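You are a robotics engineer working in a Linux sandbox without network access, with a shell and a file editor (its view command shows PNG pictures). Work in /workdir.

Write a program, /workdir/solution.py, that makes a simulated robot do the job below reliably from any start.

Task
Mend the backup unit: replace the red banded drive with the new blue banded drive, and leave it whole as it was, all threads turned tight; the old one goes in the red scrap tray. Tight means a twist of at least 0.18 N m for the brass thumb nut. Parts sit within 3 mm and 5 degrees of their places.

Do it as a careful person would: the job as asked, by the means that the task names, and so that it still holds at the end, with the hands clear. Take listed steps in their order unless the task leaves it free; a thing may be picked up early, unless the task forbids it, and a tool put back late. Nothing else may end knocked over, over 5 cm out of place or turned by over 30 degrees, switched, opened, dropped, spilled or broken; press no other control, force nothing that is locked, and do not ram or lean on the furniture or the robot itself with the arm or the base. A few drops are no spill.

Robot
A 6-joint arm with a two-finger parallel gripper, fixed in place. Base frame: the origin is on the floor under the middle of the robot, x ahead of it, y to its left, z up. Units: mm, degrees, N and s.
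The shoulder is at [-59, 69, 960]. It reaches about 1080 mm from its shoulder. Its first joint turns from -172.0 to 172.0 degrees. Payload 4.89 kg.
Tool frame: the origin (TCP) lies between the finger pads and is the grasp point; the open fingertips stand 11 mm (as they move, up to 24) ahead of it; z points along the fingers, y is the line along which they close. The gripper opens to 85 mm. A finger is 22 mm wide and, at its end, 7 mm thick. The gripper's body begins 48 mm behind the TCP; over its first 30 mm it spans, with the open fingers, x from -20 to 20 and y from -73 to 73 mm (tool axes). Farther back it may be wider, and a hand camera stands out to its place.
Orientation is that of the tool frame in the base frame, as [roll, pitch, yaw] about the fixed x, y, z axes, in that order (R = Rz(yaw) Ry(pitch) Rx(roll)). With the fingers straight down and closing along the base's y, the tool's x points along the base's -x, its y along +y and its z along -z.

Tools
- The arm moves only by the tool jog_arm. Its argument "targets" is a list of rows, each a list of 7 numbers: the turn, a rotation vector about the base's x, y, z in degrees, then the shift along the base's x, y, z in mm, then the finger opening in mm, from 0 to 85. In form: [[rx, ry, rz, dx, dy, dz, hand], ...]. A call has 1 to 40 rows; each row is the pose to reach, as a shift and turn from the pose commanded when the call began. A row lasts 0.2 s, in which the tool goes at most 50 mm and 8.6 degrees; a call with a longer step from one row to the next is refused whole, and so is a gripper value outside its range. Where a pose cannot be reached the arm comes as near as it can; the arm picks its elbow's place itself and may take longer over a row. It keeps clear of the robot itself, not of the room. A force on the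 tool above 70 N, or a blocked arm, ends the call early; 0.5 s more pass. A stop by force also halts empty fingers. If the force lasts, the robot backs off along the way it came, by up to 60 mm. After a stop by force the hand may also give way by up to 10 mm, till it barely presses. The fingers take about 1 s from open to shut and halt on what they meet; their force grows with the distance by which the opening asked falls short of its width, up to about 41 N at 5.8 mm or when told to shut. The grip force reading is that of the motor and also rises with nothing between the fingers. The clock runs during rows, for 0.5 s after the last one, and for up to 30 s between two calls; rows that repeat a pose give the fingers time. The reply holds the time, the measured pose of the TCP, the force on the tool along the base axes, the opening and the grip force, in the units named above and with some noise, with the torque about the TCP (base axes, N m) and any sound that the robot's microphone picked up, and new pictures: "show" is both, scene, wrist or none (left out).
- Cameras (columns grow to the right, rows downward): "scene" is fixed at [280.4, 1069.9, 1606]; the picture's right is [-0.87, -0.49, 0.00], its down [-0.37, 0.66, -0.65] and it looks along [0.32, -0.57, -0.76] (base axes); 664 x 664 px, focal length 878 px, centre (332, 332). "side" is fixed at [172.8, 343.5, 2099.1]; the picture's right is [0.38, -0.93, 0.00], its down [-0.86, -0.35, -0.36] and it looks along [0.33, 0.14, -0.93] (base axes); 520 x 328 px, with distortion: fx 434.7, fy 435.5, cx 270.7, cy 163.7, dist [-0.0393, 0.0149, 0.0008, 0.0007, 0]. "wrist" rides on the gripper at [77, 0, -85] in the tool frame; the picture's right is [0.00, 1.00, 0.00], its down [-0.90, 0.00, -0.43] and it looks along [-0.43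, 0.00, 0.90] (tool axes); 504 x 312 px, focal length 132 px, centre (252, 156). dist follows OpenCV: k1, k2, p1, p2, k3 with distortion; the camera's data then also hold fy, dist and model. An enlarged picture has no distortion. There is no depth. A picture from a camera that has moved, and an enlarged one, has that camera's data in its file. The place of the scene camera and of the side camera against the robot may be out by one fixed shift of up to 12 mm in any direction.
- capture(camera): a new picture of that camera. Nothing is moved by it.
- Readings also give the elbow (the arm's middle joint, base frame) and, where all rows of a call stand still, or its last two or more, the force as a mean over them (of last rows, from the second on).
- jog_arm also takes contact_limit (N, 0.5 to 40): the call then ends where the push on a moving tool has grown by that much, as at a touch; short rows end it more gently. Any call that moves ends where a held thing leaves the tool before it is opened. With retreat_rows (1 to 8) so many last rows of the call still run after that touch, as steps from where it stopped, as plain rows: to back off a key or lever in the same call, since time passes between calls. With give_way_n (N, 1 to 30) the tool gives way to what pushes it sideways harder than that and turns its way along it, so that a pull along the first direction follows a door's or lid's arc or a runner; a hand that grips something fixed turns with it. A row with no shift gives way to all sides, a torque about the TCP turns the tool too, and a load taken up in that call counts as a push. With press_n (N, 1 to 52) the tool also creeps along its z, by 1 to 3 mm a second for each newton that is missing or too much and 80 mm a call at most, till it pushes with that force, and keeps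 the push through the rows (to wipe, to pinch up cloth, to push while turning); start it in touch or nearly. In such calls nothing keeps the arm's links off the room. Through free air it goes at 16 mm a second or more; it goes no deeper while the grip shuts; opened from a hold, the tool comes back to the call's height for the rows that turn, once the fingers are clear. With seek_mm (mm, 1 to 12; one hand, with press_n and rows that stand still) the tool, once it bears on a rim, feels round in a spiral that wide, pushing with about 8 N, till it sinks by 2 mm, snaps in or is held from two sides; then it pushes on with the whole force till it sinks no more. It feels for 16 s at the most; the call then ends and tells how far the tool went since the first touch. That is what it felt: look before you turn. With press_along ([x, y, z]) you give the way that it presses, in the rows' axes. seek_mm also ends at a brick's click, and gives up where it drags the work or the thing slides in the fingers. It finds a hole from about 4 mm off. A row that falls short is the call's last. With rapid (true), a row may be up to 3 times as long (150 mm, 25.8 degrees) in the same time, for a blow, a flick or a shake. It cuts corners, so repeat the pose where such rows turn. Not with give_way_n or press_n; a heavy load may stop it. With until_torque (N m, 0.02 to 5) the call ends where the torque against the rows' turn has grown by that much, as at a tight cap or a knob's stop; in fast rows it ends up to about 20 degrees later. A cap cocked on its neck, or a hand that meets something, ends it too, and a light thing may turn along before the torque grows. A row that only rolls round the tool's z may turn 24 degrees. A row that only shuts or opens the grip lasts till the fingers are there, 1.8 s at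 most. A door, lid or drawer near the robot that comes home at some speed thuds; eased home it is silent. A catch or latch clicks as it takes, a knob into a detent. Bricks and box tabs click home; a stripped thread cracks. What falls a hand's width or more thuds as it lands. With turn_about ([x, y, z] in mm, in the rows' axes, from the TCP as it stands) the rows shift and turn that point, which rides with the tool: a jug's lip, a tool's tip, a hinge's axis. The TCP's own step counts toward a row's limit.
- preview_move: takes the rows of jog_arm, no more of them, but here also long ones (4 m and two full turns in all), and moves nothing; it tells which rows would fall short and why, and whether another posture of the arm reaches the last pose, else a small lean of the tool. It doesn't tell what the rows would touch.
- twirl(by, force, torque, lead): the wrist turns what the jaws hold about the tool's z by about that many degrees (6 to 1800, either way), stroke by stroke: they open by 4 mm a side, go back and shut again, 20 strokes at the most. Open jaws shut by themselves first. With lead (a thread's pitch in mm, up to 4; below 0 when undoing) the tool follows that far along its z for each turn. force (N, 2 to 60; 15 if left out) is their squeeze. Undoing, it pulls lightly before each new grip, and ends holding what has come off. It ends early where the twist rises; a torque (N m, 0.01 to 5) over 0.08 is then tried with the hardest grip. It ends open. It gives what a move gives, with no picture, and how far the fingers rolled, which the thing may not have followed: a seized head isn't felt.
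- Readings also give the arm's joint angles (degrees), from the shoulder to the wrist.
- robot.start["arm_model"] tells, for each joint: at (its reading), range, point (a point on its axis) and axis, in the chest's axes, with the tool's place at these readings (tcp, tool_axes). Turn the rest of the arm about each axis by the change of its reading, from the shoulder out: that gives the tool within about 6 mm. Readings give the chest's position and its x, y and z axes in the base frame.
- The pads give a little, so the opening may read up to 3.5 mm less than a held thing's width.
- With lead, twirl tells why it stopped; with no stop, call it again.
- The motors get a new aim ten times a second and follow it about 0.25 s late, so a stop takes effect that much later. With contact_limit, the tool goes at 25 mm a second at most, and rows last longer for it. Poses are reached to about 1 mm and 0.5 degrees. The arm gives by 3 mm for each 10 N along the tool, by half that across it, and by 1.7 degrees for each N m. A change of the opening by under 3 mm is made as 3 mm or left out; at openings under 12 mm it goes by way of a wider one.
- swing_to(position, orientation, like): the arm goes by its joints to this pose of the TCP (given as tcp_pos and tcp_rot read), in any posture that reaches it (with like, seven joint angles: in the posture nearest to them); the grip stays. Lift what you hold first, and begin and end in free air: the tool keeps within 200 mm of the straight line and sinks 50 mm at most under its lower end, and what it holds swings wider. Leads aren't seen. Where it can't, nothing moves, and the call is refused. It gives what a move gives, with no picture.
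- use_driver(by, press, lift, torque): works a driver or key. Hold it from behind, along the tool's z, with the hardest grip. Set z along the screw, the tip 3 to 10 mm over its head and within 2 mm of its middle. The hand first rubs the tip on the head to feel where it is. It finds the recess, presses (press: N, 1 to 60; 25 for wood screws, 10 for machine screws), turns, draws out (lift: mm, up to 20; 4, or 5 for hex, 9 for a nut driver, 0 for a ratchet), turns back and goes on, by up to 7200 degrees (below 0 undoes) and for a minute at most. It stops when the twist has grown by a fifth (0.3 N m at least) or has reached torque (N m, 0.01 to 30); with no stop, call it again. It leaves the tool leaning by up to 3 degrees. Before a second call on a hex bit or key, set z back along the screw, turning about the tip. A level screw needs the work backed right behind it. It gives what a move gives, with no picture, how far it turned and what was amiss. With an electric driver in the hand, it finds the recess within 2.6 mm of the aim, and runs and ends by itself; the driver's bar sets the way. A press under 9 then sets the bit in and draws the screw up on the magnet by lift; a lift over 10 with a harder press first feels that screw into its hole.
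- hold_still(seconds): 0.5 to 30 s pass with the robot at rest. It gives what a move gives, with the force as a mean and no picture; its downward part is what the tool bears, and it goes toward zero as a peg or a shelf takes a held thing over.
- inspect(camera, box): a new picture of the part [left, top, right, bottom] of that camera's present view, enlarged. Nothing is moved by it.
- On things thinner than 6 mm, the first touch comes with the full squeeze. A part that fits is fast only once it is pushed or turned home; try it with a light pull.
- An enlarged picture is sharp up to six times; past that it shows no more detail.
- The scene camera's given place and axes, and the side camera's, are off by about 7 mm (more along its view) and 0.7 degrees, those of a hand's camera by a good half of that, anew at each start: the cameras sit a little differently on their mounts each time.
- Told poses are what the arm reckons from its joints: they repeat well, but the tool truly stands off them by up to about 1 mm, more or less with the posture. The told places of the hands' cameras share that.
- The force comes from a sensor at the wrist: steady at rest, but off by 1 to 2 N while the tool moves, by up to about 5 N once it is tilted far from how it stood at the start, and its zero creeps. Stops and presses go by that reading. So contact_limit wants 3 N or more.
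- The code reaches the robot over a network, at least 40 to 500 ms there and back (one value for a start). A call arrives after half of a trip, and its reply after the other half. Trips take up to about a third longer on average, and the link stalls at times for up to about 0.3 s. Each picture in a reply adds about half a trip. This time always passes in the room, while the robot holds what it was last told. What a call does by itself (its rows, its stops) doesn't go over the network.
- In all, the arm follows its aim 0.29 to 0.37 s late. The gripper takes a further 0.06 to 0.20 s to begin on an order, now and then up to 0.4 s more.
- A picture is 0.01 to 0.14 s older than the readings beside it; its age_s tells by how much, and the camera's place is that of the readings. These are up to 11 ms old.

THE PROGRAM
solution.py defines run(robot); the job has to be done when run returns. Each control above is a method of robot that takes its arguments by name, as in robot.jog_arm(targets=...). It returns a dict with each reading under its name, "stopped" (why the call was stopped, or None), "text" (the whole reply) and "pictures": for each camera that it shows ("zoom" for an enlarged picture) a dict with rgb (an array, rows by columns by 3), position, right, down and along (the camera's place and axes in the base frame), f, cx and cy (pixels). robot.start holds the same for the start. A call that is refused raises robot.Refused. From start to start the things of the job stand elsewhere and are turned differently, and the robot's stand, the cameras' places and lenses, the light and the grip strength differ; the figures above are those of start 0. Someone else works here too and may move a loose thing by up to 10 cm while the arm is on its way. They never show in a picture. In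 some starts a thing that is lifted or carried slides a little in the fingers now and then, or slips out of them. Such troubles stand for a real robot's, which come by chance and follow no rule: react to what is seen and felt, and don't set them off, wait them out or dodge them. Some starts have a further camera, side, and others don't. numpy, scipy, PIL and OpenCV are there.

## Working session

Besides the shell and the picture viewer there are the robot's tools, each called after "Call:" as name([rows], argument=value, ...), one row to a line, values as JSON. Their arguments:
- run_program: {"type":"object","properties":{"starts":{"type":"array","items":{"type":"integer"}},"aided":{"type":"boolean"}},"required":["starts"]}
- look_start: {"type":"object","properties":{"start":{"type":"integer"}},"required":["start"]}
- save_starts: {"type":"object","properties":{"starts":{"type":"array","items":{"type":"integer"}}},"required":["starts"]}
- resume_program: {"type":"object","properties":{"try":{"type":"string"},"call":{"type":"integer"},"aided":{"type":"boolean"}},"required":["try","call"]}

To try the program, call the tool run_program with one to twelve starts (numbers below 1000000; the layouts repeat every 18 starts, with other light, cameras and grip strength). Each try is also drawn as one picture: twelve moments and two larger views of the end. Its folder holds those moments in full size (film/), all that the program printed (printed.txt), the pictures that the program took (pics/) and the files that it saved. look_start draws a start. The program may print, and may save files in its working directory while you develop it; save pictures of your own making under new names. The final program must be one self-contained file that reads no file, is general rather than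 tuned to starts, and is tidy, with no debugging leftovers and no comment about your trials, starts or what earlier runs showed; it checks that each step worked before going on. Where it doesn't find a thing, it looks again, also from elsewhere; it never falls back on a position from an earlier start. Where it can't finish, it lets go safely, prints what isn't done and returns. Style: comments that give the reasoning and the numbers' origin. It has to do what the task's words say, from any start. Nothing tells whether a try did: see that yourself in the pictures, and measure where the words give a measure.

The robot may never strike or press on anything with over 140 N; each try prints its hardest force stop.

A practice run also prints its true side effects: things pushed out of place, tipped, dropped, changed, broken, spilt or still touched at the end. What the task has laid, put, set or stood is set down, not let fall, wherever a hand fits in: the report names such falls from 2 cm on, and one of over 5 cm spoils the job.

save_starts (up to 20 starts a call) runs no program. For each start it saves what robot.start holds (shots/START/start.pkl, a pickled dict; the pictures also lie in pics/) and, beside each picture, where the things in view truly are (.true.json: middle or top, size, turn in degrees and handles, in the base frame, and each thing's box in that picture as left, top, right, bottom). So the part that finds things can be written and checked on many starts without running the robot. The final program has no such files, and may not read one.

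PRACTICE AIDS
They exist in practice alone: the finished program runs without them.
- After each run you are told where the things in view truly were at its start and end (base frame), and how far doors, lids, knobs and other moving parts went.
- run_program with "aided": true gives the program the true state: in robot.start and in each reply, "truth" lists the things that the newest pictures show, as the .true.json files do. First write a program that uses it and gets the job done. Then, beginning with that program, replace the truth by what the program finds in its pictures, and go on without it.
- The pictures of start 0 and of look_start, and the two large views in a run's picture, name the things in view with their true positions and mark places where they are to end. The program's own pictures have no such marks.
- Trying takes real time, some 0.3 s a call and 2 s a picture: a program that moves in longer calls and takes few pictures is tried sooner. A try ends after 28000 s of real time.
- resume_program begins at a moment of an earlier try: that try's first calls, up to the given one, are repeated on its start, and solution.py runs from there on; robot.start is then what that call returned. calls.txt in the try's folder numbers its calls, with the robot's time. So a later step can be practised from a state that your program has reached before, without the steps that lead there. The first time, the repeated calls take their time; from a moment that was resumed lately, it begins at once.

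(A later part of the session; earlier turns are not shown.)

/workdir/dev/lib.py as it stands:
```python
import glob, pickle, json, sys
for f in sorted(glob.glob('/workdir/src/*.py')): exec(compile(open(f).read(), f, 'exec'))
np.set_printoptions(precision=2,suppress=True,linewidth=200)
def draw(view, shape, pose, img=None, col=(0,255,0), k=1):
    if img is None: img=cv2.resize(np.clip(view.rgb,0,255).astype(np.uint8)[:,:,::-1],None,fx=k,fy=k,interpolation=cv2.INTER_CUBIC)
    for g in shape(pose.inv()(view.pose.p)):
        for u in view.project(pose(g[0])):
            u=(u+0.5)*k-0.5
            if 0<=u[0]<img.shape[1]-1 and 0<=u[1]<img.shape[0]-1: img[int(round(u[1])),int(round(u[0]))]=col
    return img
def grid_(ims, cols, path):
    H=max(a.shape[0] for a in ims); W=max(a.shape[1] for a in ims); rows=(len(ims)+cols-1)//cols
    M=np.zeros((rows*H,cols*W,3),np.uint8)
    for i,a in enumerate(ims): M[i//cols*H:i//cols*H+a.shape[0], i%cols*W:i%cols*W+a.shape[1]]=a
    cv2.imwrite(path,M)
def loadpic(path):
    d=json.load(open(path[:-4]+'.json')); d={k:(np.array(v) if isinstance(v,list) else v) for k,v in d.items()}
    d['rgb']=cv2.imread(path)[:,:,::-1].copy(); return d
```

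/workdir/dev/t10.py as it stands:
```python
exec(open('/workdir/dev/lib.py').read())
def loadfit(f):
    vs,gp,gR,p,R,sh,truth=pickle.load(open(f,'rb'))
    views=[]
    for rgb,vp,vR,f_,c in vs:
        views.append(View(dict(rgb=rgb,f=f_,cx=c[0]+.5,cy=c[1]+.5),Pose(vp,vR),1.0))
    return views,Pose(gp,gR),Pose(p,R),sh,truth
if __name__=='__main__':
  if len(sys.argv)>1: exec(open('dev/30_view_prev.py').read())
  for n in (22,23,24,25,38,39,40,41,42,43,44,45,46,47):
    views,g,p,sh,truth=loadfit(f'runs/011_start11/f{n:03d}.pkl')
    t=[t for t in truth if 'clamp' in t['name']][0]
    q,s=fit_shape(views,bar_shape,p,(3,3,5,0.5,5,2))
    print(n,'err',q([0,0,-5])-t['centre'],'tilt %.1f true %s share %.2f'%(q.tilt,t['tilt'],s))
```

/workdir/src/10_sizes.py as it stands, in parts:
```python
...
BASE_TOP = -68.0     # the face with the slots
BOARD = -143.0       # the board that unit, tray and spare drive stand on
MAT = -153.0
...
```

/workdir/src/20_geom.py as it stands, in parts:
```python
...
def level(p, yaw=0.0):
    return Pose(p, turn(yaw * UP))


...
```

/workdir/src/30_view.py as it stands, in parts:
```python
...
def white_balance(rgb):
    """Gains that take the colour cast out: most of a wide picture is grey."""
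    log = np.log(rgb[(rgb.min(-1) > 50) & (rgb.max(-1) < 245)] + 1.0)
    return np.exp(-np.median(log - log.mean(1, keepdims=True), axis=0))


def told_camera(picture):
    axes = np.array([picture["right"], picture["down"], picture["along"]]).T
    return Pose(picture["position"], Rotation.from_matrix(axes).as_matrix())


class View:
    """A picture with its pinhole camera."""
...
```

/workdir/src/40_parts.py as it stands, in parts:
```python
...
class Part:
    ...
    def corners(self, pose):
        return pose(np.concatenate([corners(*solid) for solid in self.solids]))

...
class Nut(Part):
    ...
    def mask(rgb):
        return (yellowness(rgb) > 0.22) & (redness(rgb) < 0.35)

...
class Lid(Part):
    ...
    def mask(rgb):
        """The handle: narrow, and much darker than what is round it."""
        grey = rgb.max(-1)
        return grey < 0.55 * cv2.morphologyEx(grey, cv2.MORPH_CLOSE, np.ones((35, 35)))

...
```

```bash
cd /workdir; ls runs/015_start6/pics/*_zoom.png | wc -l; python3 - <<'EOF'
exec(open('/workdir/dev/lib.py').read())
fs=[f for f in sorted(glob.glob('runs/015_start6/pics/*_zoom.png')) if 280<=int(f.split('/')[-1][:3])<=292][:3]
print(fs)
ims=[]
for f in fs:
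    d=loadpic(f); v=View(d,told_camera(d),white_balance(d['rgb']))
    im=v.rgb.clip(0,255).astype(np.uint8)[:,:,::-1].copy(); ims.append(im)
for f in fs:
    d=loadpic(f); v=View(d,told_camera(d),white_balance(d['rgb']))
    ims.append(cv2.cvtColor(np.uint8(Nut.mask(v.rgb))*255,cv2.COLOR_GRAY2BGR))
grid_(ims,3,'dev/a.png')
EOF
```

```text
107
['runs/015_start6/pics/286_zoom.png', 'runs/015_start6/pics/289_zoom.png', 'runs/015_start6/pics/292_zoom.png']
```

View /workdir/dev/a.png

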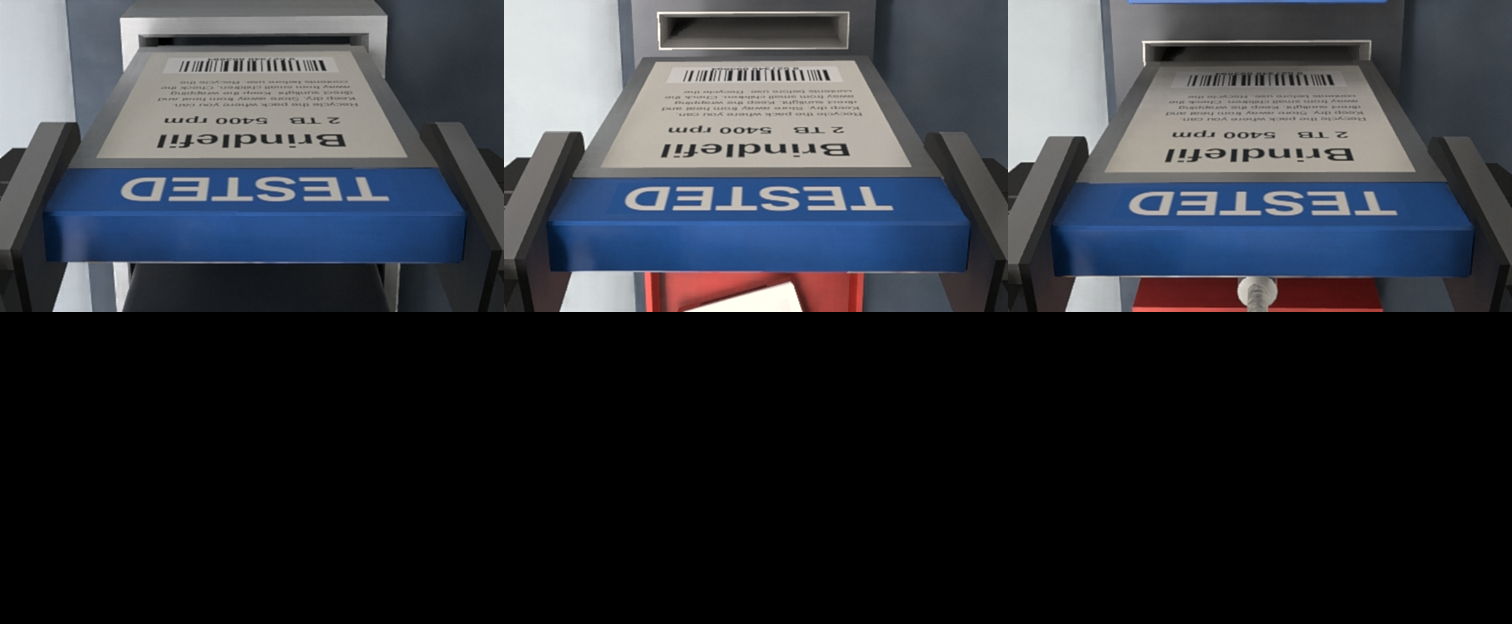

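```bash
cd /workdir; cat >> dev/lib.py <<'EOF'
def searchpics(run, z=1088):
    out=[]
    for f in sorted(glob.glob(f'/workdir/runs/{run}/pics/*_zoom.json')):
        d=json.load(open(f))
        if abs(d['position'][2]-z)<6: out.append(f[:-5]+'.png')
    return out
def mkview(f):
    d=loadpic(f); return View(d,told_camera(d),white_balance(d['rgb']))
def bgr(v): return v.rgb.clip(0,255).astype(np.uint8)[:,:,::-1].copy()
EOF
python3 - <<'EOF'
exec(open('/workdir/dev/lib.py').read())
fs=[f for f in searchpics('015_start6') if int(f.split('/')[-1][:3])>300][:3]
print(fs)
vs=[mkview(f) for f in fs]
grid_([bgr(v) for v in vs]+[cv2.cvtColor(np.uint8(Nut.mask(v.rgb))*255,cv2.COLOR_GRAY2BGR) for v in vs],3,'dev/a.png')
EOF
```

```text
['/workdir/runs/015_start6/pics/324_zoom.png', '/workdir/runs/015_start6/pics/327_zoom.png', '/workdir/runs/015_start6/pics/330_zoom.png']
```

View /workdir/dev/a.png

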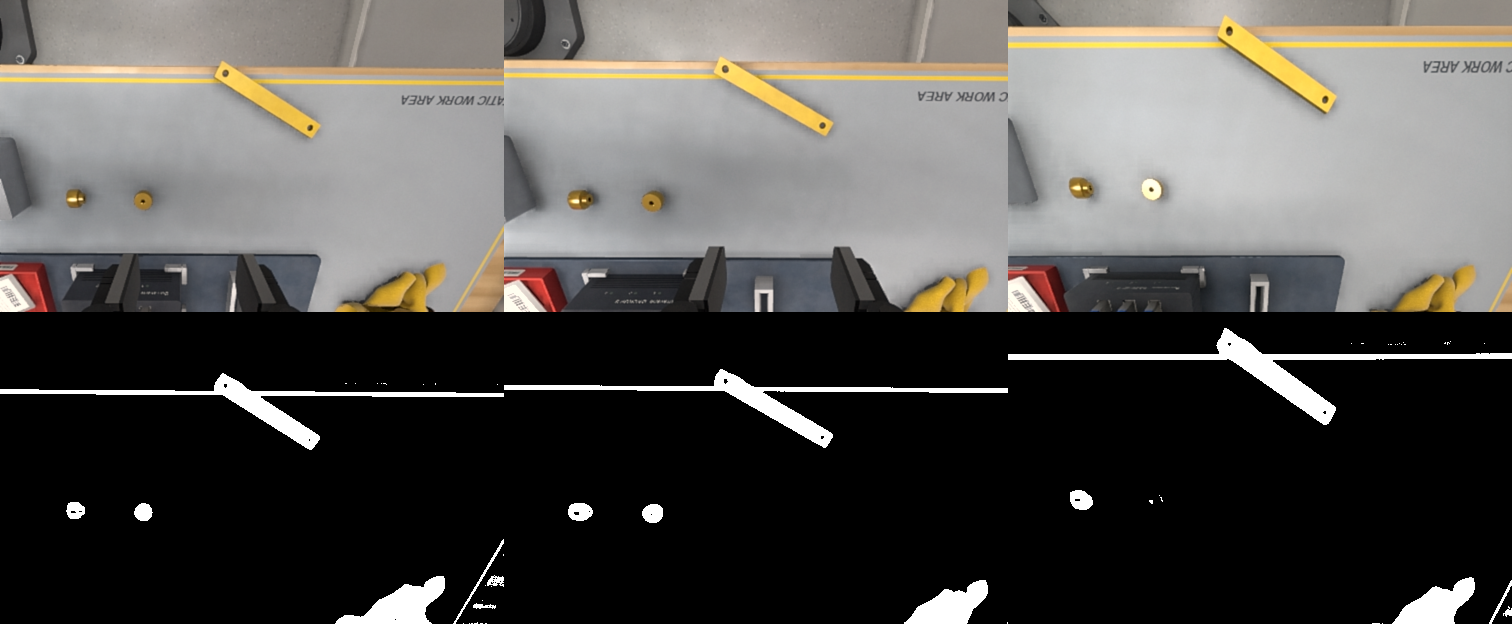

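```bash
cd /workdir; F='s/ rv\[[^]]*\]//g; s/  */ /g'; awk '/> bring red/{f=1} /> fit_new/{f=0} f' runs/015_start8/log.txt | grep -v '^    fit' | cut -c1-215 | head -14; grep -B1 -h '< examine' runs/01[35]_start*/log.txt | grep -v '^--' | sed "$F" | awk '/ident/{s=$3; next} {print s, $0}' | grep -v None | cut -c1-150 | sort -u -k4,4 | head -40
```

```text
> bring red banded drive [0.0]
   < choose w70 goal [516.1 432.2 828.6] yaw -90.0 tilt 45.0 tool 27@90
  #202 t385.6 [516.2 443.  859.4] [179.7, -27.2, 90.0] F [-0.5  1.5  0.4] Mz -0.01 w 70.0  
   < in_hand held [-18.8  -0.1   6.4] rv[  -0.6 -162.7   -0.4] at [516.1 429.3 845.1] yaw -89.4 tilt 44.5 TRUE [516.0, 467.0, 831.0] y91.0 t42 | [515.0, 449.0, 763.0] y-90.0 t0
  #205 t388.4 [515.9 445.2 854.8] [-179.9, -27.5, 89.3] F [-0.3  0.7  0.4] Mz 0.00 w 70.0  
> touch_down red banded drive []
  #206 t390.5 [516.2 445.3 838.1] [-179.9, -27.5, 89.3] F [0.  0.6 0. ] Mz 0.03 w 70.0  
   < touch_down -4.84
  #207 t394.9 [516.5 400.6 774.2] [-180.0, -28.5, 89.6] F [-0.8  0.5  5.3] Mz 0.09 w 70.0  
> release red banded drive []
  #208 t396.6 [516.5 400.4 774.1] [-180.0, -28.6, 89.5] F [0. 1. 2.] Mz 0.04 w 77.9  
  #209 t397.8 [515.7 401.  811.3] [-180.0, -27.9, 89.5] F [0.  0.9 1. ] Mz -0.02 w 77.9  
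> drive_in_tray  []
  #210 t399.3 [516.  400.8 936.3] [-180.0, -27.9, 89.5] F [0.  1.2 1.1] Mz 0.01 w 77.9  
0.99  < examine [278.8 526. 789.3] yaw 90.3 tilt 0.0 TRUE [278.0, 527.0, 774.0] y-90.0 t0
0.98  < examine [284. 525.5 788.8] yaw 90.5 tilt 0.0 TRUE [283.0, 526.0, 774.0] y-90.0 t0
0.76  < examine [298. 636.2 753.7] yaw 159.6 tilt 0.0 TRUE [351.0, 682.0, 750.0] y48.0 t0 | [298.0, 637.0, 750.0] y152.0 t180
0.96  < examine [298.1 636.1 740.3] yaw -2.2 tilt 179.1 TRUE [351.0, 682.0, 750.0] y48.0 t0 | [298.0, 637.0, 750.0] y152.0 t180
0.52  < examine [336. 848.4 803.6] yaw -152.6 tilt 78.0 TRUE [344.0, 773.0, 774.0] y-101.0 t154
0.48  < examine [336.1 848.4 802.9] yaw -155.2 tilt 78.0 TRUE [344.0, 773.0, 774.0] y-101.0 t154
0.49  < examine [336.3 848.3 803. ] yaw -153.9 tilt 78.3 TRUE [344.0, 773.0, 774.0] y-101.0 t154
0.46  < examine [336.4 849.2 801. ] yaw 22.2 tilt 78.6 TRUE [344.0, 773.0, 774.0] y-101.0 t154
0.50  < examine [336.6 849. 801. ] yaw -153.9 tilt 78.2 TRUE [344.0, 773.0, 774.0] y-101.0 t154
1.00  < examine [364.2 657.6 759.2] yaw 1.7 tilt 0.0 TRUE [364.0, 658.0, 750.0] y41.0 t0 | [515.0, 592.0, 883.0] y-90.0 t0
1.00  < examine [368.4 660.1 759.3] yaw 1.1 tilt 0.0 TRUE [368.0, 660.0, 750.0] y48.0 t0 | [515.0, 592.0, 883.0] y-90.0 t0
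0.84  < examine [381.4 497.4 754.7] yaw 159.8 tilt 100.6 TRUE [421.0, 526.0, 767.0] y0.0 t108 | [515.0, 499.0, 763.0] y-90.0 t0 | [246.0, 146.0, 745.0
0.84  < examine [381.5 497.6 754.8] yaw 163.2 tilt 100.7 TRUE [421.0, 526.0, 767.0] y0.0 t108 | [515.0, 499.0, 763.0] y-90.0 t0 | [246.0, 146.0, 745.0
0.86  < examine [381.6 497.3 754.3] yaw 162.1 tilt 101.1 TRUE [421.0, 526.0, 767.0] y0.0 t108 | [515.0, 499.0, 763.0] y-90.0 t0 | [246.0, 146.0, 745.0
0.90  < examine [381.7 497.4 752.9] yaw 171.1 tilt 103.9 TRUE [421.0, 526.0, 767.0] y0.0 t108 | [515.0, 499.0, 763.0] y-90.0 t0 | [246.0, 146.0, 745.0
0.89  < examine [381.9 497.3 753.3] yaw 174.1 tilt 104.2 TRUE [421.0, 526.0, 767.0] y0.0 t108 | [515.0, 499.0, 763.0] y-90.0 t0 | [246.0, 146.0, 745.0
0.87  < examine [382. 497.1 752. ] yaw -178.6 tilt 106.6 TRUE [421.0, 526.0, 767.0] y0.0 t108 | [515.0, 499.0, 763.0] y-90.0 t0 | [246.0, 146.0, 745.0
0.89  < examine [382.1 496.9 752. ] yaw 179.7 tilt 106.3 TRUE [421.0, 526.0, 767.0] y0.0 t108 | [515.0, 499.0, 763.0] y-90.0 t0 | [246.0, 146.0, 745.0
0.85  < examine [382.2 497.4 752. ] yaw -177.8 tilt 106.7 TRUE [421.0, 526.0, 767.0] y0.0 t108 | [515.0, 499.0, 763.0] y-90.0 t0 | [246.0, 146.0, 745.
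0.88  < examine [394. 624.3 739.5] yaw -78.9 tilt 180.0 TRUE [394.0, 624.0, 750.0] y132.0 t180 | [351.0, 750.0, 750.0] y46.0 t0
0.97  < examine [395.9 753.1 797.1] yaw 89.4 tilt 6.9 TRUE [396.0, 751.0, 783.0] y-91.0 t7
0.77  < examine [396.5 674.6 752.2] yaw -78.2 tilt 90.0 TRUE [386.0, 672.0, 753.0] y102.0 t90 | [351.0, 750.0, 750.0] y46.0 t0
0.74  < examine [413.6 826.8 751.8] yaw 54.1 tilt 90.0 TRUE [615.0, 716.0, 883.0] y-144.0 t0 | [421.0, 821.0, 753.0] y-126.0 t90
0.91  < examine [420.2 677.7 740.5] yaw -81.5 tilt 177.4 TRUE [419.0, 677.0, 750.0] y136.0 t180 | [351.0, 750.0, 750.0] y46.0 t0
0.99  < examine [424.4 455.8 788.7] yaw 90.4 tilt 0.0 TRUE [424.0, 456.0, 774.0] y-90.0 t0
1.00  < examine [458.9 723.2 749.7] yaw 92.5 tilt 0.0 TRUE [459.0, 724.0, 745.0] y-88.0 t0
1.00  < examine [459. 723.5 749.4] yaw 92.5 tilt 0.0 TRUE [459.0, 724.0, 745.0] y-88.0 t0
1.00  < examine [459.1 723.4 749.7] yaw 92.5 tilt 0.0 TRUE [459.0, 724.0, 745.0] y-88.0 t0
1.00  < examine [459.2 723.3 749.5] yaw 92.5 tilt 0.0 TRUE [459.0, 724.0, 745.0] y-88.0 t0
0.49  < examine [483.9 590.7 885.5] yaw 84.3 tilt 76.8 TRUE [306.0, 367.0, 788.0] y-58.0 t90
0.50  < examine [486.6 590.4 882.9] yaw 76.2 tilt 75.6 TRUE [306.0, 367.0, 788.0] y-58.0 t90
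0.52  < examine [487.9 663.1 925.5] yaw 89.8 tilt 15.7 TRUE [515.0, 686.0, 810.0] y-90.0 t0 | [229.0, 694.0, 775.0] y-90.0 t90 | [515.0, 622.0, 810.0]
0.91  < examine [488.6 755. 893.9] yaw 179.4 tilt 0.0 TRUE [489.0, 755.0, 883.0] y133.0 t0 | [515.0, 642.0, 883.0] y-90.0 t0
0.52  < examine [489.1 662.5 926.1] yaw 89.8 tilt 15.8 TRUE [515.0, 686.0, 810.0] y-90.0 t0 | [229.0, 694.0, 775.0] y-90.0 t90 | [515.0, 622.0, 810.0]
0.54  < examine [489.2 662.6 925.9] yaw 90.0 tilt 15.8 TRUE [515.0, 686.0, 810.0] y-90.0 t0 | [229.0, 694.0, 775.0] y-90.0 t90 | [515.0, 622.0, 810.0]
0.52  < examine [492.3 665.8 928.8] yaw 89.7 tilt 14.8 TRUE [515.0, 686.0, 810.0] y-90.0 t0 | [530.0, 805.0, 781.0] y-90.0 t56 | [515.0, 622.0, 810.0]
0.51  < examine [492.6 663.4 924.7] yaw 90.1 tilt 16.8 TRUE [515.0, 686.0, 810.0] y-90.0 t0 | [530.0, 805.0, 781.0] y-90.0 t56 | [515.0, 622.0, 810.0]
0.53  < examine [492.9 663. 925. ] yaw 89.9 tilt 16.7 TRUE [515.0, 686.0, 810.0] y-90.0 t0 | [530.0, 805.0, 781.0] y-90.0 t56 | [515.0, 622.0, 810.0] 
0.55  < examine [493.6 663.2 926. ] yaw 89.8 tilt 16.3 TRUE [515.0, 686.0, 810.0] y-90.0 t0 | [530.0, 805.0, 781.0] y-90.0 t56 | [515.0, 622.0, 810.0]
0.67  < examine [495.7 746.1 762.2] yaw 95.1 tilt 90.0 TRUE [505.0, 746.0, 763.0] y-85.0 t90 | [565.0, 642.0, 883.0] y-90.0 t0
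```

```bash
cd /workdir; grep -n 'calibrate' runs/015_start12/log.txt | tail -1 | cut -c1-200; python3 - <<'EOF'
exec(open('/workdir/dev/t10.py').read().split("if __name__")[0])
import re
ims=[]
fs=sorted(glob.glob('runs/015_start4/f*.pkl'))
views,g,p,sh,truth=loadfit(fs[-1])
u=level([565,704,893],90)
def allbox(low,high):
    def sh(eye):
        gs=[]
        for a in range(3):
            for c in corners(low,high):
                if c[a]==low[a]:
                    pts=np.tile(c,(40,1)); pts[:,a]=np.linspace(low[a],high[a],40); gs.append((pts,))
        return gs
    return sh
for v in views:
    im=draw(v,allbox((-80,-48,BOARD),(80,48,BASE_TOP)),u,k=2); im=draw(v,allbox((-88,-56,BOARD),(88,56,BOARD+8)),u,img=im,col=(0,0,255),k=2); ims.append(im)
f=searchpics('015_start4')[1]; v=mkview(f)
im=draw(v,allbox((-80,-48,BOARD),(80,48,BASE_TOP)),u,k=2); im=draw(v,allbox((-88,-56,BOARD),(88,56,BOARD+8)),u,img=im,col=(0,0,255),k=2); im=draw(v,allbox((-300,-180,MAT),(300,70,BOARD)),u,img=im,col=(255,0,255),k=2); ims.append(im)
grid_(ims[1:],2,'dev/a.png')
EOF
```

```text
37:   < calibrate [515.1 703.7 893.6] yaw 90.2 tilt 0.0 miss 0.10 mount [-3.7  3.   2.1] rv[-0.1 -0.4  0.4]
```

View /workdir/dev/a.png

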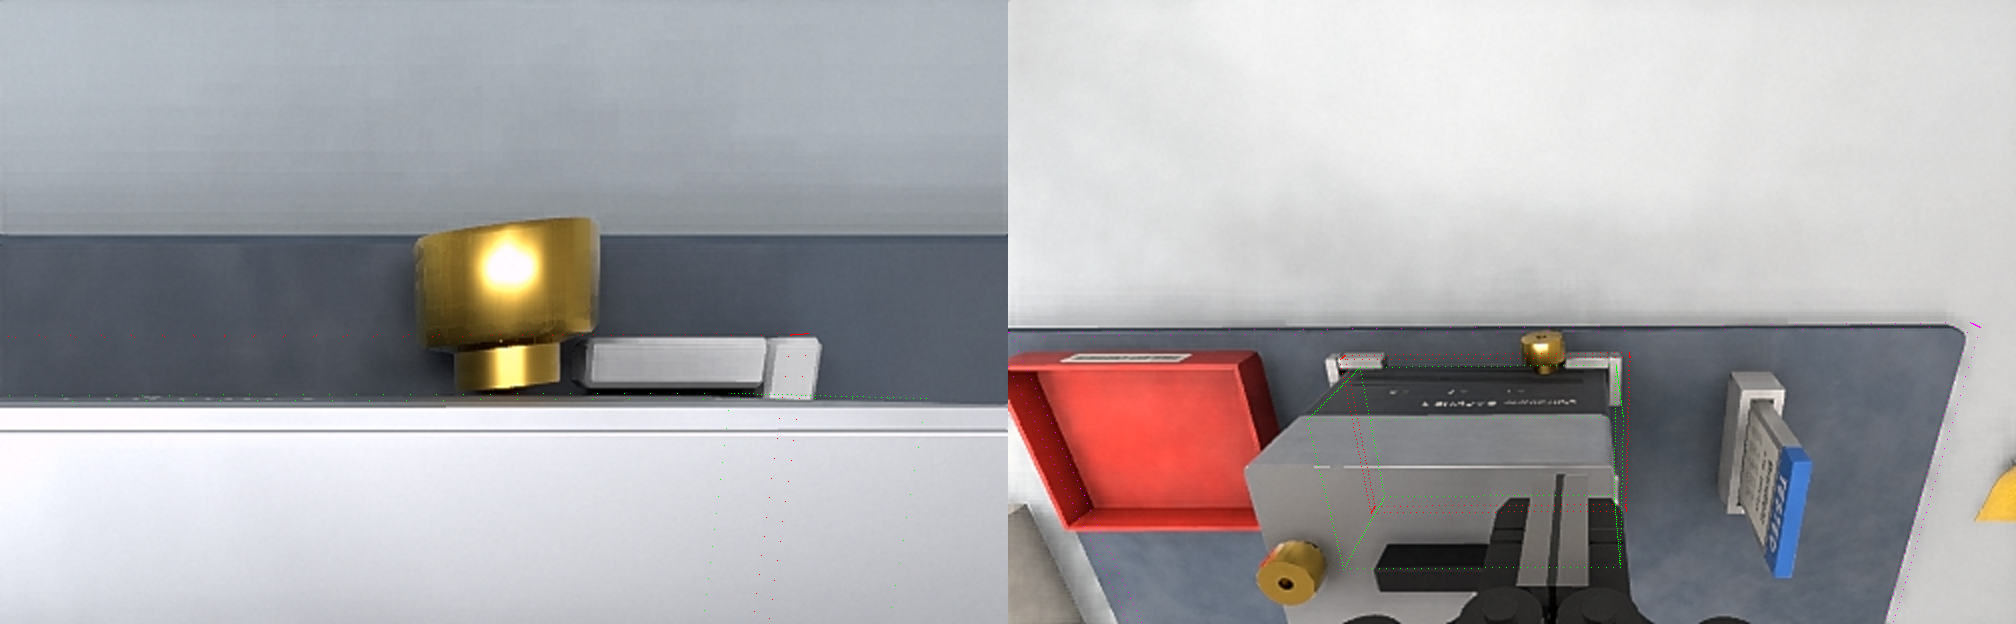

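```bash
cd /workdir && ls src dev && wc -l src/* && cat src/00_head.py src/10_sizes.py src/20_geom.py src/30_view.py
```

```text
dev:
30_view_old.py
30_view_prev.py
a.png
b.png
base.py
build.sh
drophook.py
drops1.py
ed.py
ex1.py
ex2.py
ex3.py
ex4.py
ex5.py
lib.py
m0.png
m1.png
mis.sh
mont.py
ms.png
obs.pkl
reach.py
t1.py
t10.py
t11.py
t12.py
t13.py
t14.py
t15.py
t2.py
t3.py
t4.py
t5.py
t6.py
t7.py
t8.py
t9.py
v1
wrap.py

src:
00_head.py
10_sizes.py
20_geom.py
30_view.py
40_parts.py
50_arm.py
60_eyes.py
70_bench.py
75_wrench.py
80_job.py
   27 src/00_head.py
   20 src/10_sizes.py
   96 src/20_geom.py
  252 src/30_view.py
  244 src/40_parts.py
  152 src/50_arm.py
  162 src/60_eyes.py
  323 src/70_bench.py
  102 src/75_wrench.py
  278 src/80_job.py
 1656 total
"""Replaces the faulty drive of the backup unit.

Order of work: undo both thumb nuts, lift off the lid and the clamp bar, lay the red banded
drive in the scrap tray, push the blue banded one home, put bar, lid and nuts back, tighten.

The hand camera is calibrated on the two nuts. Every part is looked at just before it is
gripped, looked at again between the fingers before it is set down, and lowered by touch.
Units are mm, degrees, N and N m.
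"""
import functools
import itertools

import cv2
import numpy as np
from scipy.ndimage import gaussian_filter1d
from scipy.optimize import least_squares
from scipy.spatial.transform import Rotation


class Mishap(Exception):
    """A step went wrong in a way that another attempt may mend."""


class Unfinished(Exception):
    """The job cannot go on."""


# ---------------------------------------------------------------- the unit's measures
# Measured on the work with the hand camera and by touch. The unit's frame has its origin
# midway between the tops of the tight nuts, y towards the robot and z up.

STUD = 62.0          # from the middle to either stud
STUD_TIP = -8.0
LID_TOP = -20.0      # the lid's plate; its handle reaches up to 0
BAR_TOP = -23.0
DRIVE_TOP = -33.0
BASE_TOP = -68.0     # the face with the slots
BOARD = -143.0       # the board that unit, tray and spare drive stand on
MAT = -153.0
BACK = -200.0        # behind this y stands the leaflet
SLOTS = (-32.0, 0.0, 32.0)
PITCH = 1.0          # M6, right-handed
THREAD = 6.4         # how high a nut's top stands where its thread begins
NUT_OPENING = 38.0   # clears the nut by 6 mm a side, and the lid's handle
TIGHT = 0.18         # as the task asks


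# ---------------------------------------------------------------- geometry

UP = np.array([0.0, 0.0, 1.0])


def vec(*values):
    return np.array(values, float)


def normed(v):
    return v / np.linalg.norm(v)


def turn(rotvec):
    """Rotation matrix of a rotation vector in degrees."""
    return Rotation.from_rotvec(np.array(rotvec, float), degrees=True).as_matrix()


def turn_vector(matrix):
    return Rotation.from_matrix(matrix).as_rotvec(degrees=True)


def swing(a, b):
    """Rotation vector of the shortest turn from one direction to another."""
    axis = np.cross(a, b)
    sine = np.linalg.norm(axis)
    return axis * np.degrees(np.arctan2(sine, a @ b)) / max(sine, 1e-9)


def heading(v):
    return np.degrees(np.arctan2(v[1], v[0]))


def bearing(degrees):
    return vec(np.cos(np.radians(degrees)), np.sin(np.radians(degrees)), 0)


def wrap(degrees, period=360.0):
    return (degrees + period / 2) % period - period / 2


class Pose:
    """A frame: origin p and axes R (columns). a * b chains frames, a(points) maps points."""

    def __init__(self, p=(0, 0, 0), R=np.eye(3)):
        self.p, self.R = np.array(p, float), np.array(R, float)

    def __call__(self, points):
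        return np.asarray(points, float) @ self.R.T + self.p

    def __mul__(self, other):
        return Pose(self(other.p), self.R @ other.R)

    def inv(self):
        return Pose(-self.R.T @ self.p, self.R.T)

    def shifted(self, d):
        return Pose(self.p + d, self.R)

    def turned(self, rotvec, about=None):
        """Turned about a point, or else about its own origin."""
        about = self.p if about is None else about
        R = turn(rotvec)
        return Pose(about + R @ (self.p - about), R @ self.R)

    def nudged(self, x):
        """Shifted by x[:3] and turned by x[3:]."""
        return self.turned(x[3:]).shifted(x[:3])

    @property
    def yaw(self):
        return heading(self.R[:, 0])

    @property
    def tilt(self):
        return np.degrees(np.arccos(np.clip(self.R[2, 2], -1, 1)))


def level(p, yaw=0.0):
    return Pose(p, turn(yaw * UP))


def hand(side, lean=0.0):
    """Tool axes with the fingers down and the camera (tool x) towards the heading `side`.
    A positive lean tips the fingers that way too, which puts the camera on top."""
    return turn(side * UP) @ turn([0, -lean, 0]) @ np.diag([1.0, -1.0, -1.0])


def corners(low, high):
    return np.array(list(itertools.product(*zip(low, high))), float)


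def grid(*axes):
    return np.array(list(itertools.product(*axes)), float)


# ---------------------------------------------------------------- pictures

def yellowness(rgb):
    return (np.minimum(rgb[..., 0], rgb[..., 1]) - rgb[..., 2]) / (rgb.max(-1) + 20)


def blueness(rgb):
    return (rgb[..., 2] - np.maximum(rgb[..., 0], 2 * rgb[..., 1] - rgb[..., 2])) / (rgb.max(-1) + 20)


def redness(rgb):
    return (rgb[..., 0] - rgb[..., 1:].max(-1)) / (rgb.max(-1) + 20)


def darkness(rgb):
    return -0.5 * np.log(rgb.mean(-1) + 20)


def white_balance(rgb):
    """Gains that take the colour cast out: most of a wide picture is grey."""
    log = np.log(rgb[(rgb.min(-1) > 50) & (rgb.max(-1) < 245)] + 1.0)
    return np.exp(-np.median(log - log.mean(1, keepdims=True), axis=0))


def told_camera(picture):
    axes = np.array([picture["right"], picture["down"], picture["along"]]).T
    return Pose(picture["position"], Rotation.from_matrix(axes).as_matrix())


class View:
    """A picture with its pinhole camera."""

    def __init__(self, picture, pose, gains):
        self.pose, self.f = pose, picture["f"]
        # cx and cy count from the picture's corner, array indices from a pixel's middle.
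        self.centre = vec(picture["cx"] - 0.5, picture["cy"] - 0.5)
        self.rgb = (picture["rgb"] * gains).astype(np.float32)
        self.size = np.array(self.rgb.shape[1::-1])

    def project(self, points):
        local = self.pose.inv()(points)
        return self.f * local[..., :2] / np.maximum(local[..., 2:], 1.0) + self.centre

    def ray(self, pixel):
        return normed(self.pose.R @ np.append((pixel - self.centre) / self.f, 1.0))

    def inside(self, pixels, margin=0):
        return np.all((pixels >= margin) & (pixels <= self.size - 1 - margin), axis=-1)

    def colours(self, pixels):
        """Colours at an array of pixels; black outside the picture."""
        rows = np.float32(pixels).reshape(-1, pixels.shape[-2], 2)
        found = cv2.remap(self.rgb, rows[..., 0], rows[..., 1], cv2.INTER_LINEAR)
        return found.reshape(pixels.shape[:-1] + (3,))

    def scale(self, point):
        """Pixels per mm at a point."""
        return self.f / max(self.pose.inv()(point)[2], 1.0)

    def patches(self, mask, least=12):
        """Patches of a mask: pixel area, middle, and the two ends of the longest axis."""
        mask = cv2.morphologyEx(np.uint8(mask), cv2.MORPH_CLOSE, np.ones((3, 3)))
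        mask = cv2.morphologyEx(mask, cv2.MORPH_OPEN, np.ones((2, 2)))
        found = []
        for outline in cv2.findContours(mask, cv2.RETR_LIST, cv2.CHAIN_APPROX_NONE)[0]:
            area = cv2.contourArea(outline, oriented=True)
            if -area >= least:  # holes run the other way round
                middle, (a, b), angle = cv2.minAreaRect(outline)
                half = bearing(angle + 90 * (a < b))[:2] * max(a, b) / 2
                found.append((len(outline) / 2 - area, vec(*middle), middle + np.outer([-1, 1], half)))
        return found


class Plan:
    """A view redrawn to scale on the x-y plane of a frame, `half` mm to each side."""

    def __init__(self, view, frame, half, step):
        self.frame, self.step = frame, step
        self.n = int(half / step)
        ticks = np.arange(-self.n, self.n + 1) * step
        x, y = np.meshgrid(ticks, ticks)
        pixels = view.project(frame(np.dstack([x, y, 0 * x])))
        self.seen = view.inside(pixels)
        self.rgb = view.colours(pixels)

    def point(self, column, row):
        return self.frame([(column - self.n) * self.step, (row - self.n) * self.step, 0])

    def blobs(self, mask, least):
        """Patches of the mask over `least` mm2, largest first: (frame with x along the
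        patch, length, width, area) of the tightest rectangle round each."""
        mask = cv2.morphologyEx(np.uint8(mask & self.seen), cv2.MORPH_OPEN, np.ones((2, 2)))
        found = []
        for outline in cv2.findContours(mask, cv2.RETR_EXTERNAL, cv2.CHAIN_APPROX_NONE)[0]:
            area = (cv2.contourArea(outline) + len(outline) / 2) * self.step ** 2
            if area >= least:
                (column, row), (a, b), angle = cv2.minAreaRect(outline)
                axes = self.frame.R @ turn((angle + 90 * (a < b)) * UP)
                found.append((Pose(self.point(column - 0.5, row - 0.5), axes),
                              (max(a, b) + 1) * self.step, (min(a, b) + 1) * self.step, area))
        return sorted(found, key=lambda blob: -blob[3])


# ---------------------------------------------------------------- fitting shapes to edges
# A shape is a function of the eye's place in the shape's own frame. It returns its visible
# edges as groups (points, tangents, outward directions, feature); the feature is a colour
# measure that falls when the edge is crossed outwards, or None for any change of colour.

def circle(centre, radius, feature, count=48):
    angle = np.linspace(0, 2 * np.pi, count, endpoint=False)
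    out = np.stack([np.cos(angle), np.sin(angle), 0 * angle], 1)
    return vec(*centre) + radius * out, np.cross(UP, out), out, feature


def cylinder_outline(eye, radius, low, high):
    """The silhouette of an upright cylinder's side, with the near halves of its two rims."""
    groups = []
    for z in (low, high):
        points, tangents, out, _ = circle((0, 0, z), radius, None, 48)
        near = out @ eye > radius
        groups.append((points[near], tangents[near], out[near], None))
    run = np.arange(low + 1, high - 0.9, 1.5)
    aside = np.degrees(np.arccos(min(radius / max(np.hypot(*eye[:2]), 1e-6), 1)))
    for out in (bearing(heading(eye) + aside), bearing(heading(eye) - aside)):
        groups.append((radius * out + np.outer(run, UP), np.tile(UP, (len(run), 1)),
                       np.tile(out, (len(run), 1)), None))
    return [group for group in groups if len(group[0]) and aside > 0]


def box_outline(eye, low, high, feature, spacing=2.0, trim=1.5):
    """The silhouette of a box: the edges between a face that is seen and one that is not."""
    bounds, groups = (vec(*low), vec(*high)), []
    for along in range(3):
        i, j = (along + 1) % 3, (along + 2) % 3
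        for si, sj in ((0, 0), (0, 1), (1, 0), (1, 1)):
            out = np.zeros(3)
            out[i], out[j] = 2 * si - 1, 2 * sj - 1
            if ((eye[i] - bounds[si][i]) * out[i] > 0) == ((eye[j] - bounds[sj][j]) * out[j] > 0):
                continue
            run = np.arange(low[along] + trim, high[along] - trim + 0.01, spacing)
            points = np.zeros((len(run), 3))
            points[:, along], points[:, i], points[:, j] = run, bounds[si][i], bounds[sj][j]
            groups.append((points, np.tile(np.eye(3)[along], (len(run), 1)),
                           np.tile(out, (len(run), 1)), feature))
    return groups


def find_edges(view, shape, pose, reach):
    """Searches across each edge of the shape, `reach` mm to either side. Returns the
    shape's points, the pixels found for them, the normals there, and the number sought."""
    found, sought = [], 0
    for points, tangents, outward, feature in shape(pose.inv()(view.pose.p)):
        at = view.project(pose(points))
        along = view.project(pose(points + 0.1 * tangents)) - at
        along /= np.linalg.norm(along, axis=1, keepdims=True) + 1e-9
        normal = along[:, ::-1] * [1, -1]
        normal *= np.sign(np.sum(normal * (view.project(pose(points + 0.1 * outward)) - at), 1))[:, None]
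        span = max(2.5, reach * view.scale(pose(points.mean(0))))
        usable = view.inside(at, 4)
        if not usable.any():
            continue
        points, at, along, normal = points[usable], at[usable], along[usable], normal[usable]
        sought += len(at)
        offsets = np.arange(-np.ceil(span) - 2, np.ceil(span) + 2.1, 0.5)
        line = at[:, None] + offsets[:, None] * normal[:, None]
        profile = sum(view.colours(line + k * along[:, None]) for k in (-1, 0, 1)) / 3
        profile = gaussian_filter1d(profile, 1.5, axis=1)
        if feature is None:
            log = np.log(profile + 20)
            slope = 0.4 * np.linalg.norm(log[:, 4:] - log[:, :-4], axis=2)
        else:
            slope = feature(profile[:, :-4]) - feature(profile[:, 4:])
        offsets = offsets[2:-2]
        slope = slope * view.inside(line[:, 2:-2], 3)
        # Of two edges the one nearer to where it was expected is preferred.
        best = np.argmax((slope * np.exp(-0.5 * (offsets / span) ** 2))[:, 1:-1], 1) + 1
        good = slope[np.arange(len(at)), best] > 0.03  # the grain makes steps of about 0.01
        # A colour measure is steepest off the edge's middle, so the plain colours place it.
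        change = np.linalg.norm(profile[:, 3:-1] - profile[:, 1:-3], axis=2) ** 2 + 1e-6
        offset = offsets[best]
        for _ in range(3):
            weights = change * np.exp(-0.5 * (offsets - offset[:, None]) ** 2)
            offset = weights @ offsets / weights.sum(1)
        found.append((points[good], (at + offset[:, None] * normal)[good], normal[good]))
    if not found:
        return np.zeros((0, 3)), np.zeros((0, 2)), np.zeros((0, 2)), 0
    return (*(np.concatenate(part) for part in zip(*found)), sought)


def fit_shape(views, shape, guess, spread, reaches=(2.5, 1.5, 1.0, 0.6)):
    """The pose near `guess` that lays the shape on the edges of the views, and the share of
    its edge points that then lie on an edge. `spread` tells how far the guess may be off
    (3 shifts in mm, 3 turns in degrees); 0 keeps that part fixed."""
    spread = vec(*spread)
    x, share = np.zeros(6), 0.0
    for reach in reaches:
        edges = [find_edges(view, shape, guess.nudged(x * spread), reach) for view in views]
        if sum(len(edge[0]) for edge in edges) < 12:
            return guess, 0.0

        def misses(x):
            pose = guess.nudged(x * spread)
            return np.concatenate([np.sum((view.project(pose(points)) - pixels) * normals, 1)
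                                   for view, (points, pixels, normals, _) in zip(views, edges)])

        for width in np.maximum(0.8, reach * views[0].scale(guess.p) * vec(0.6, 0.3, 0.15, 0.15)):
            miss = misses(x)
            slopes = np.stack([(misses(x + 1e-3 * e) - miss) / 1e-3 for e in np.eye(6)], 1)
            # Cauchy weights. Neighbouring points err alike, so each counts only as a
            # measurement good to 2 pixels against the guess.
            weights = 0.25 / (1 + (miss / width) ** 2)
            x = x - np.linalg.solve(slopes.T * weights @ slopes + np.eye(6),
                                    slopes.T @ (weights * miss) + x)
        share = np.sum(np.abs(misses(x)) < 1.5) / sum(edge[3] for edge in edges)
    return guess.nudged(x * spread), share


def scan_shape(views, shape, guess, shifts, slack):
    """The best of many shifts of a guess and its score, which tells how much the colour
    changes within `slack` mm across the shape's edges."""
    total, count = np.zeros(len(shifts)), 0
    for view in views:
        step = max(1.5, slack * view.scale(guess.p))
        for points, _, outward, feature in shape(guess.inv()(view.pose.p)):
            points, outward = points[::2], outward[::2]
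            normal = view.project(guess(points + 0.1 * outward)) - view.project(guess(points))
            normal *= step / (np.linalg.norm(normal, axis=1, keepdims=True) + 1e-9)
            at = view.project(guess(points) + shifts[:, None])
            inner, outer = view.colours(at - normal), view.colours(at + normal)
            if feature is None:
                change = 0.4 * np.linalg.norm(np.log((inner + 20) / (outer + 20)), axis=2)
            else:
                change = feature(inner) - feature(outer)
            total += np.sum(np.tanh(change / 0.1) * view.inside(at, step + 1), axis=1)
            count += len(points)
    return guess.shifted(shifts[np.argmax(total)]), total.max() / max(count, 1)


def search_shape(views, shape, guesses, shifts, spread, slack=1.2, tries=6):
    """Fits the shape from the most promising of the shifted guesses, and from the first
    guess as it stands, which wins when all is nearly even."""
    seeds = sorted((scan_shape(views, shape, guess, shifts, slack) for guess in guesses),
                   key=lambda seed: -seed[1])
    first = fit_shape(views, shape, guesses[0], spread)
    best = max((fit_shape(views, shape, pose, spread) for pose, _ in seeds[:tries]), key=lambda fit: fit[1])
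    return best if best[1] > first[1] + 0.02 else first


def around(half, step):
    """Level shifts of up to `half` mm each way."""
    ticks = np.arange(-half, half + 0.01, step)
    return grid(ticks, ticks, (0,))
```

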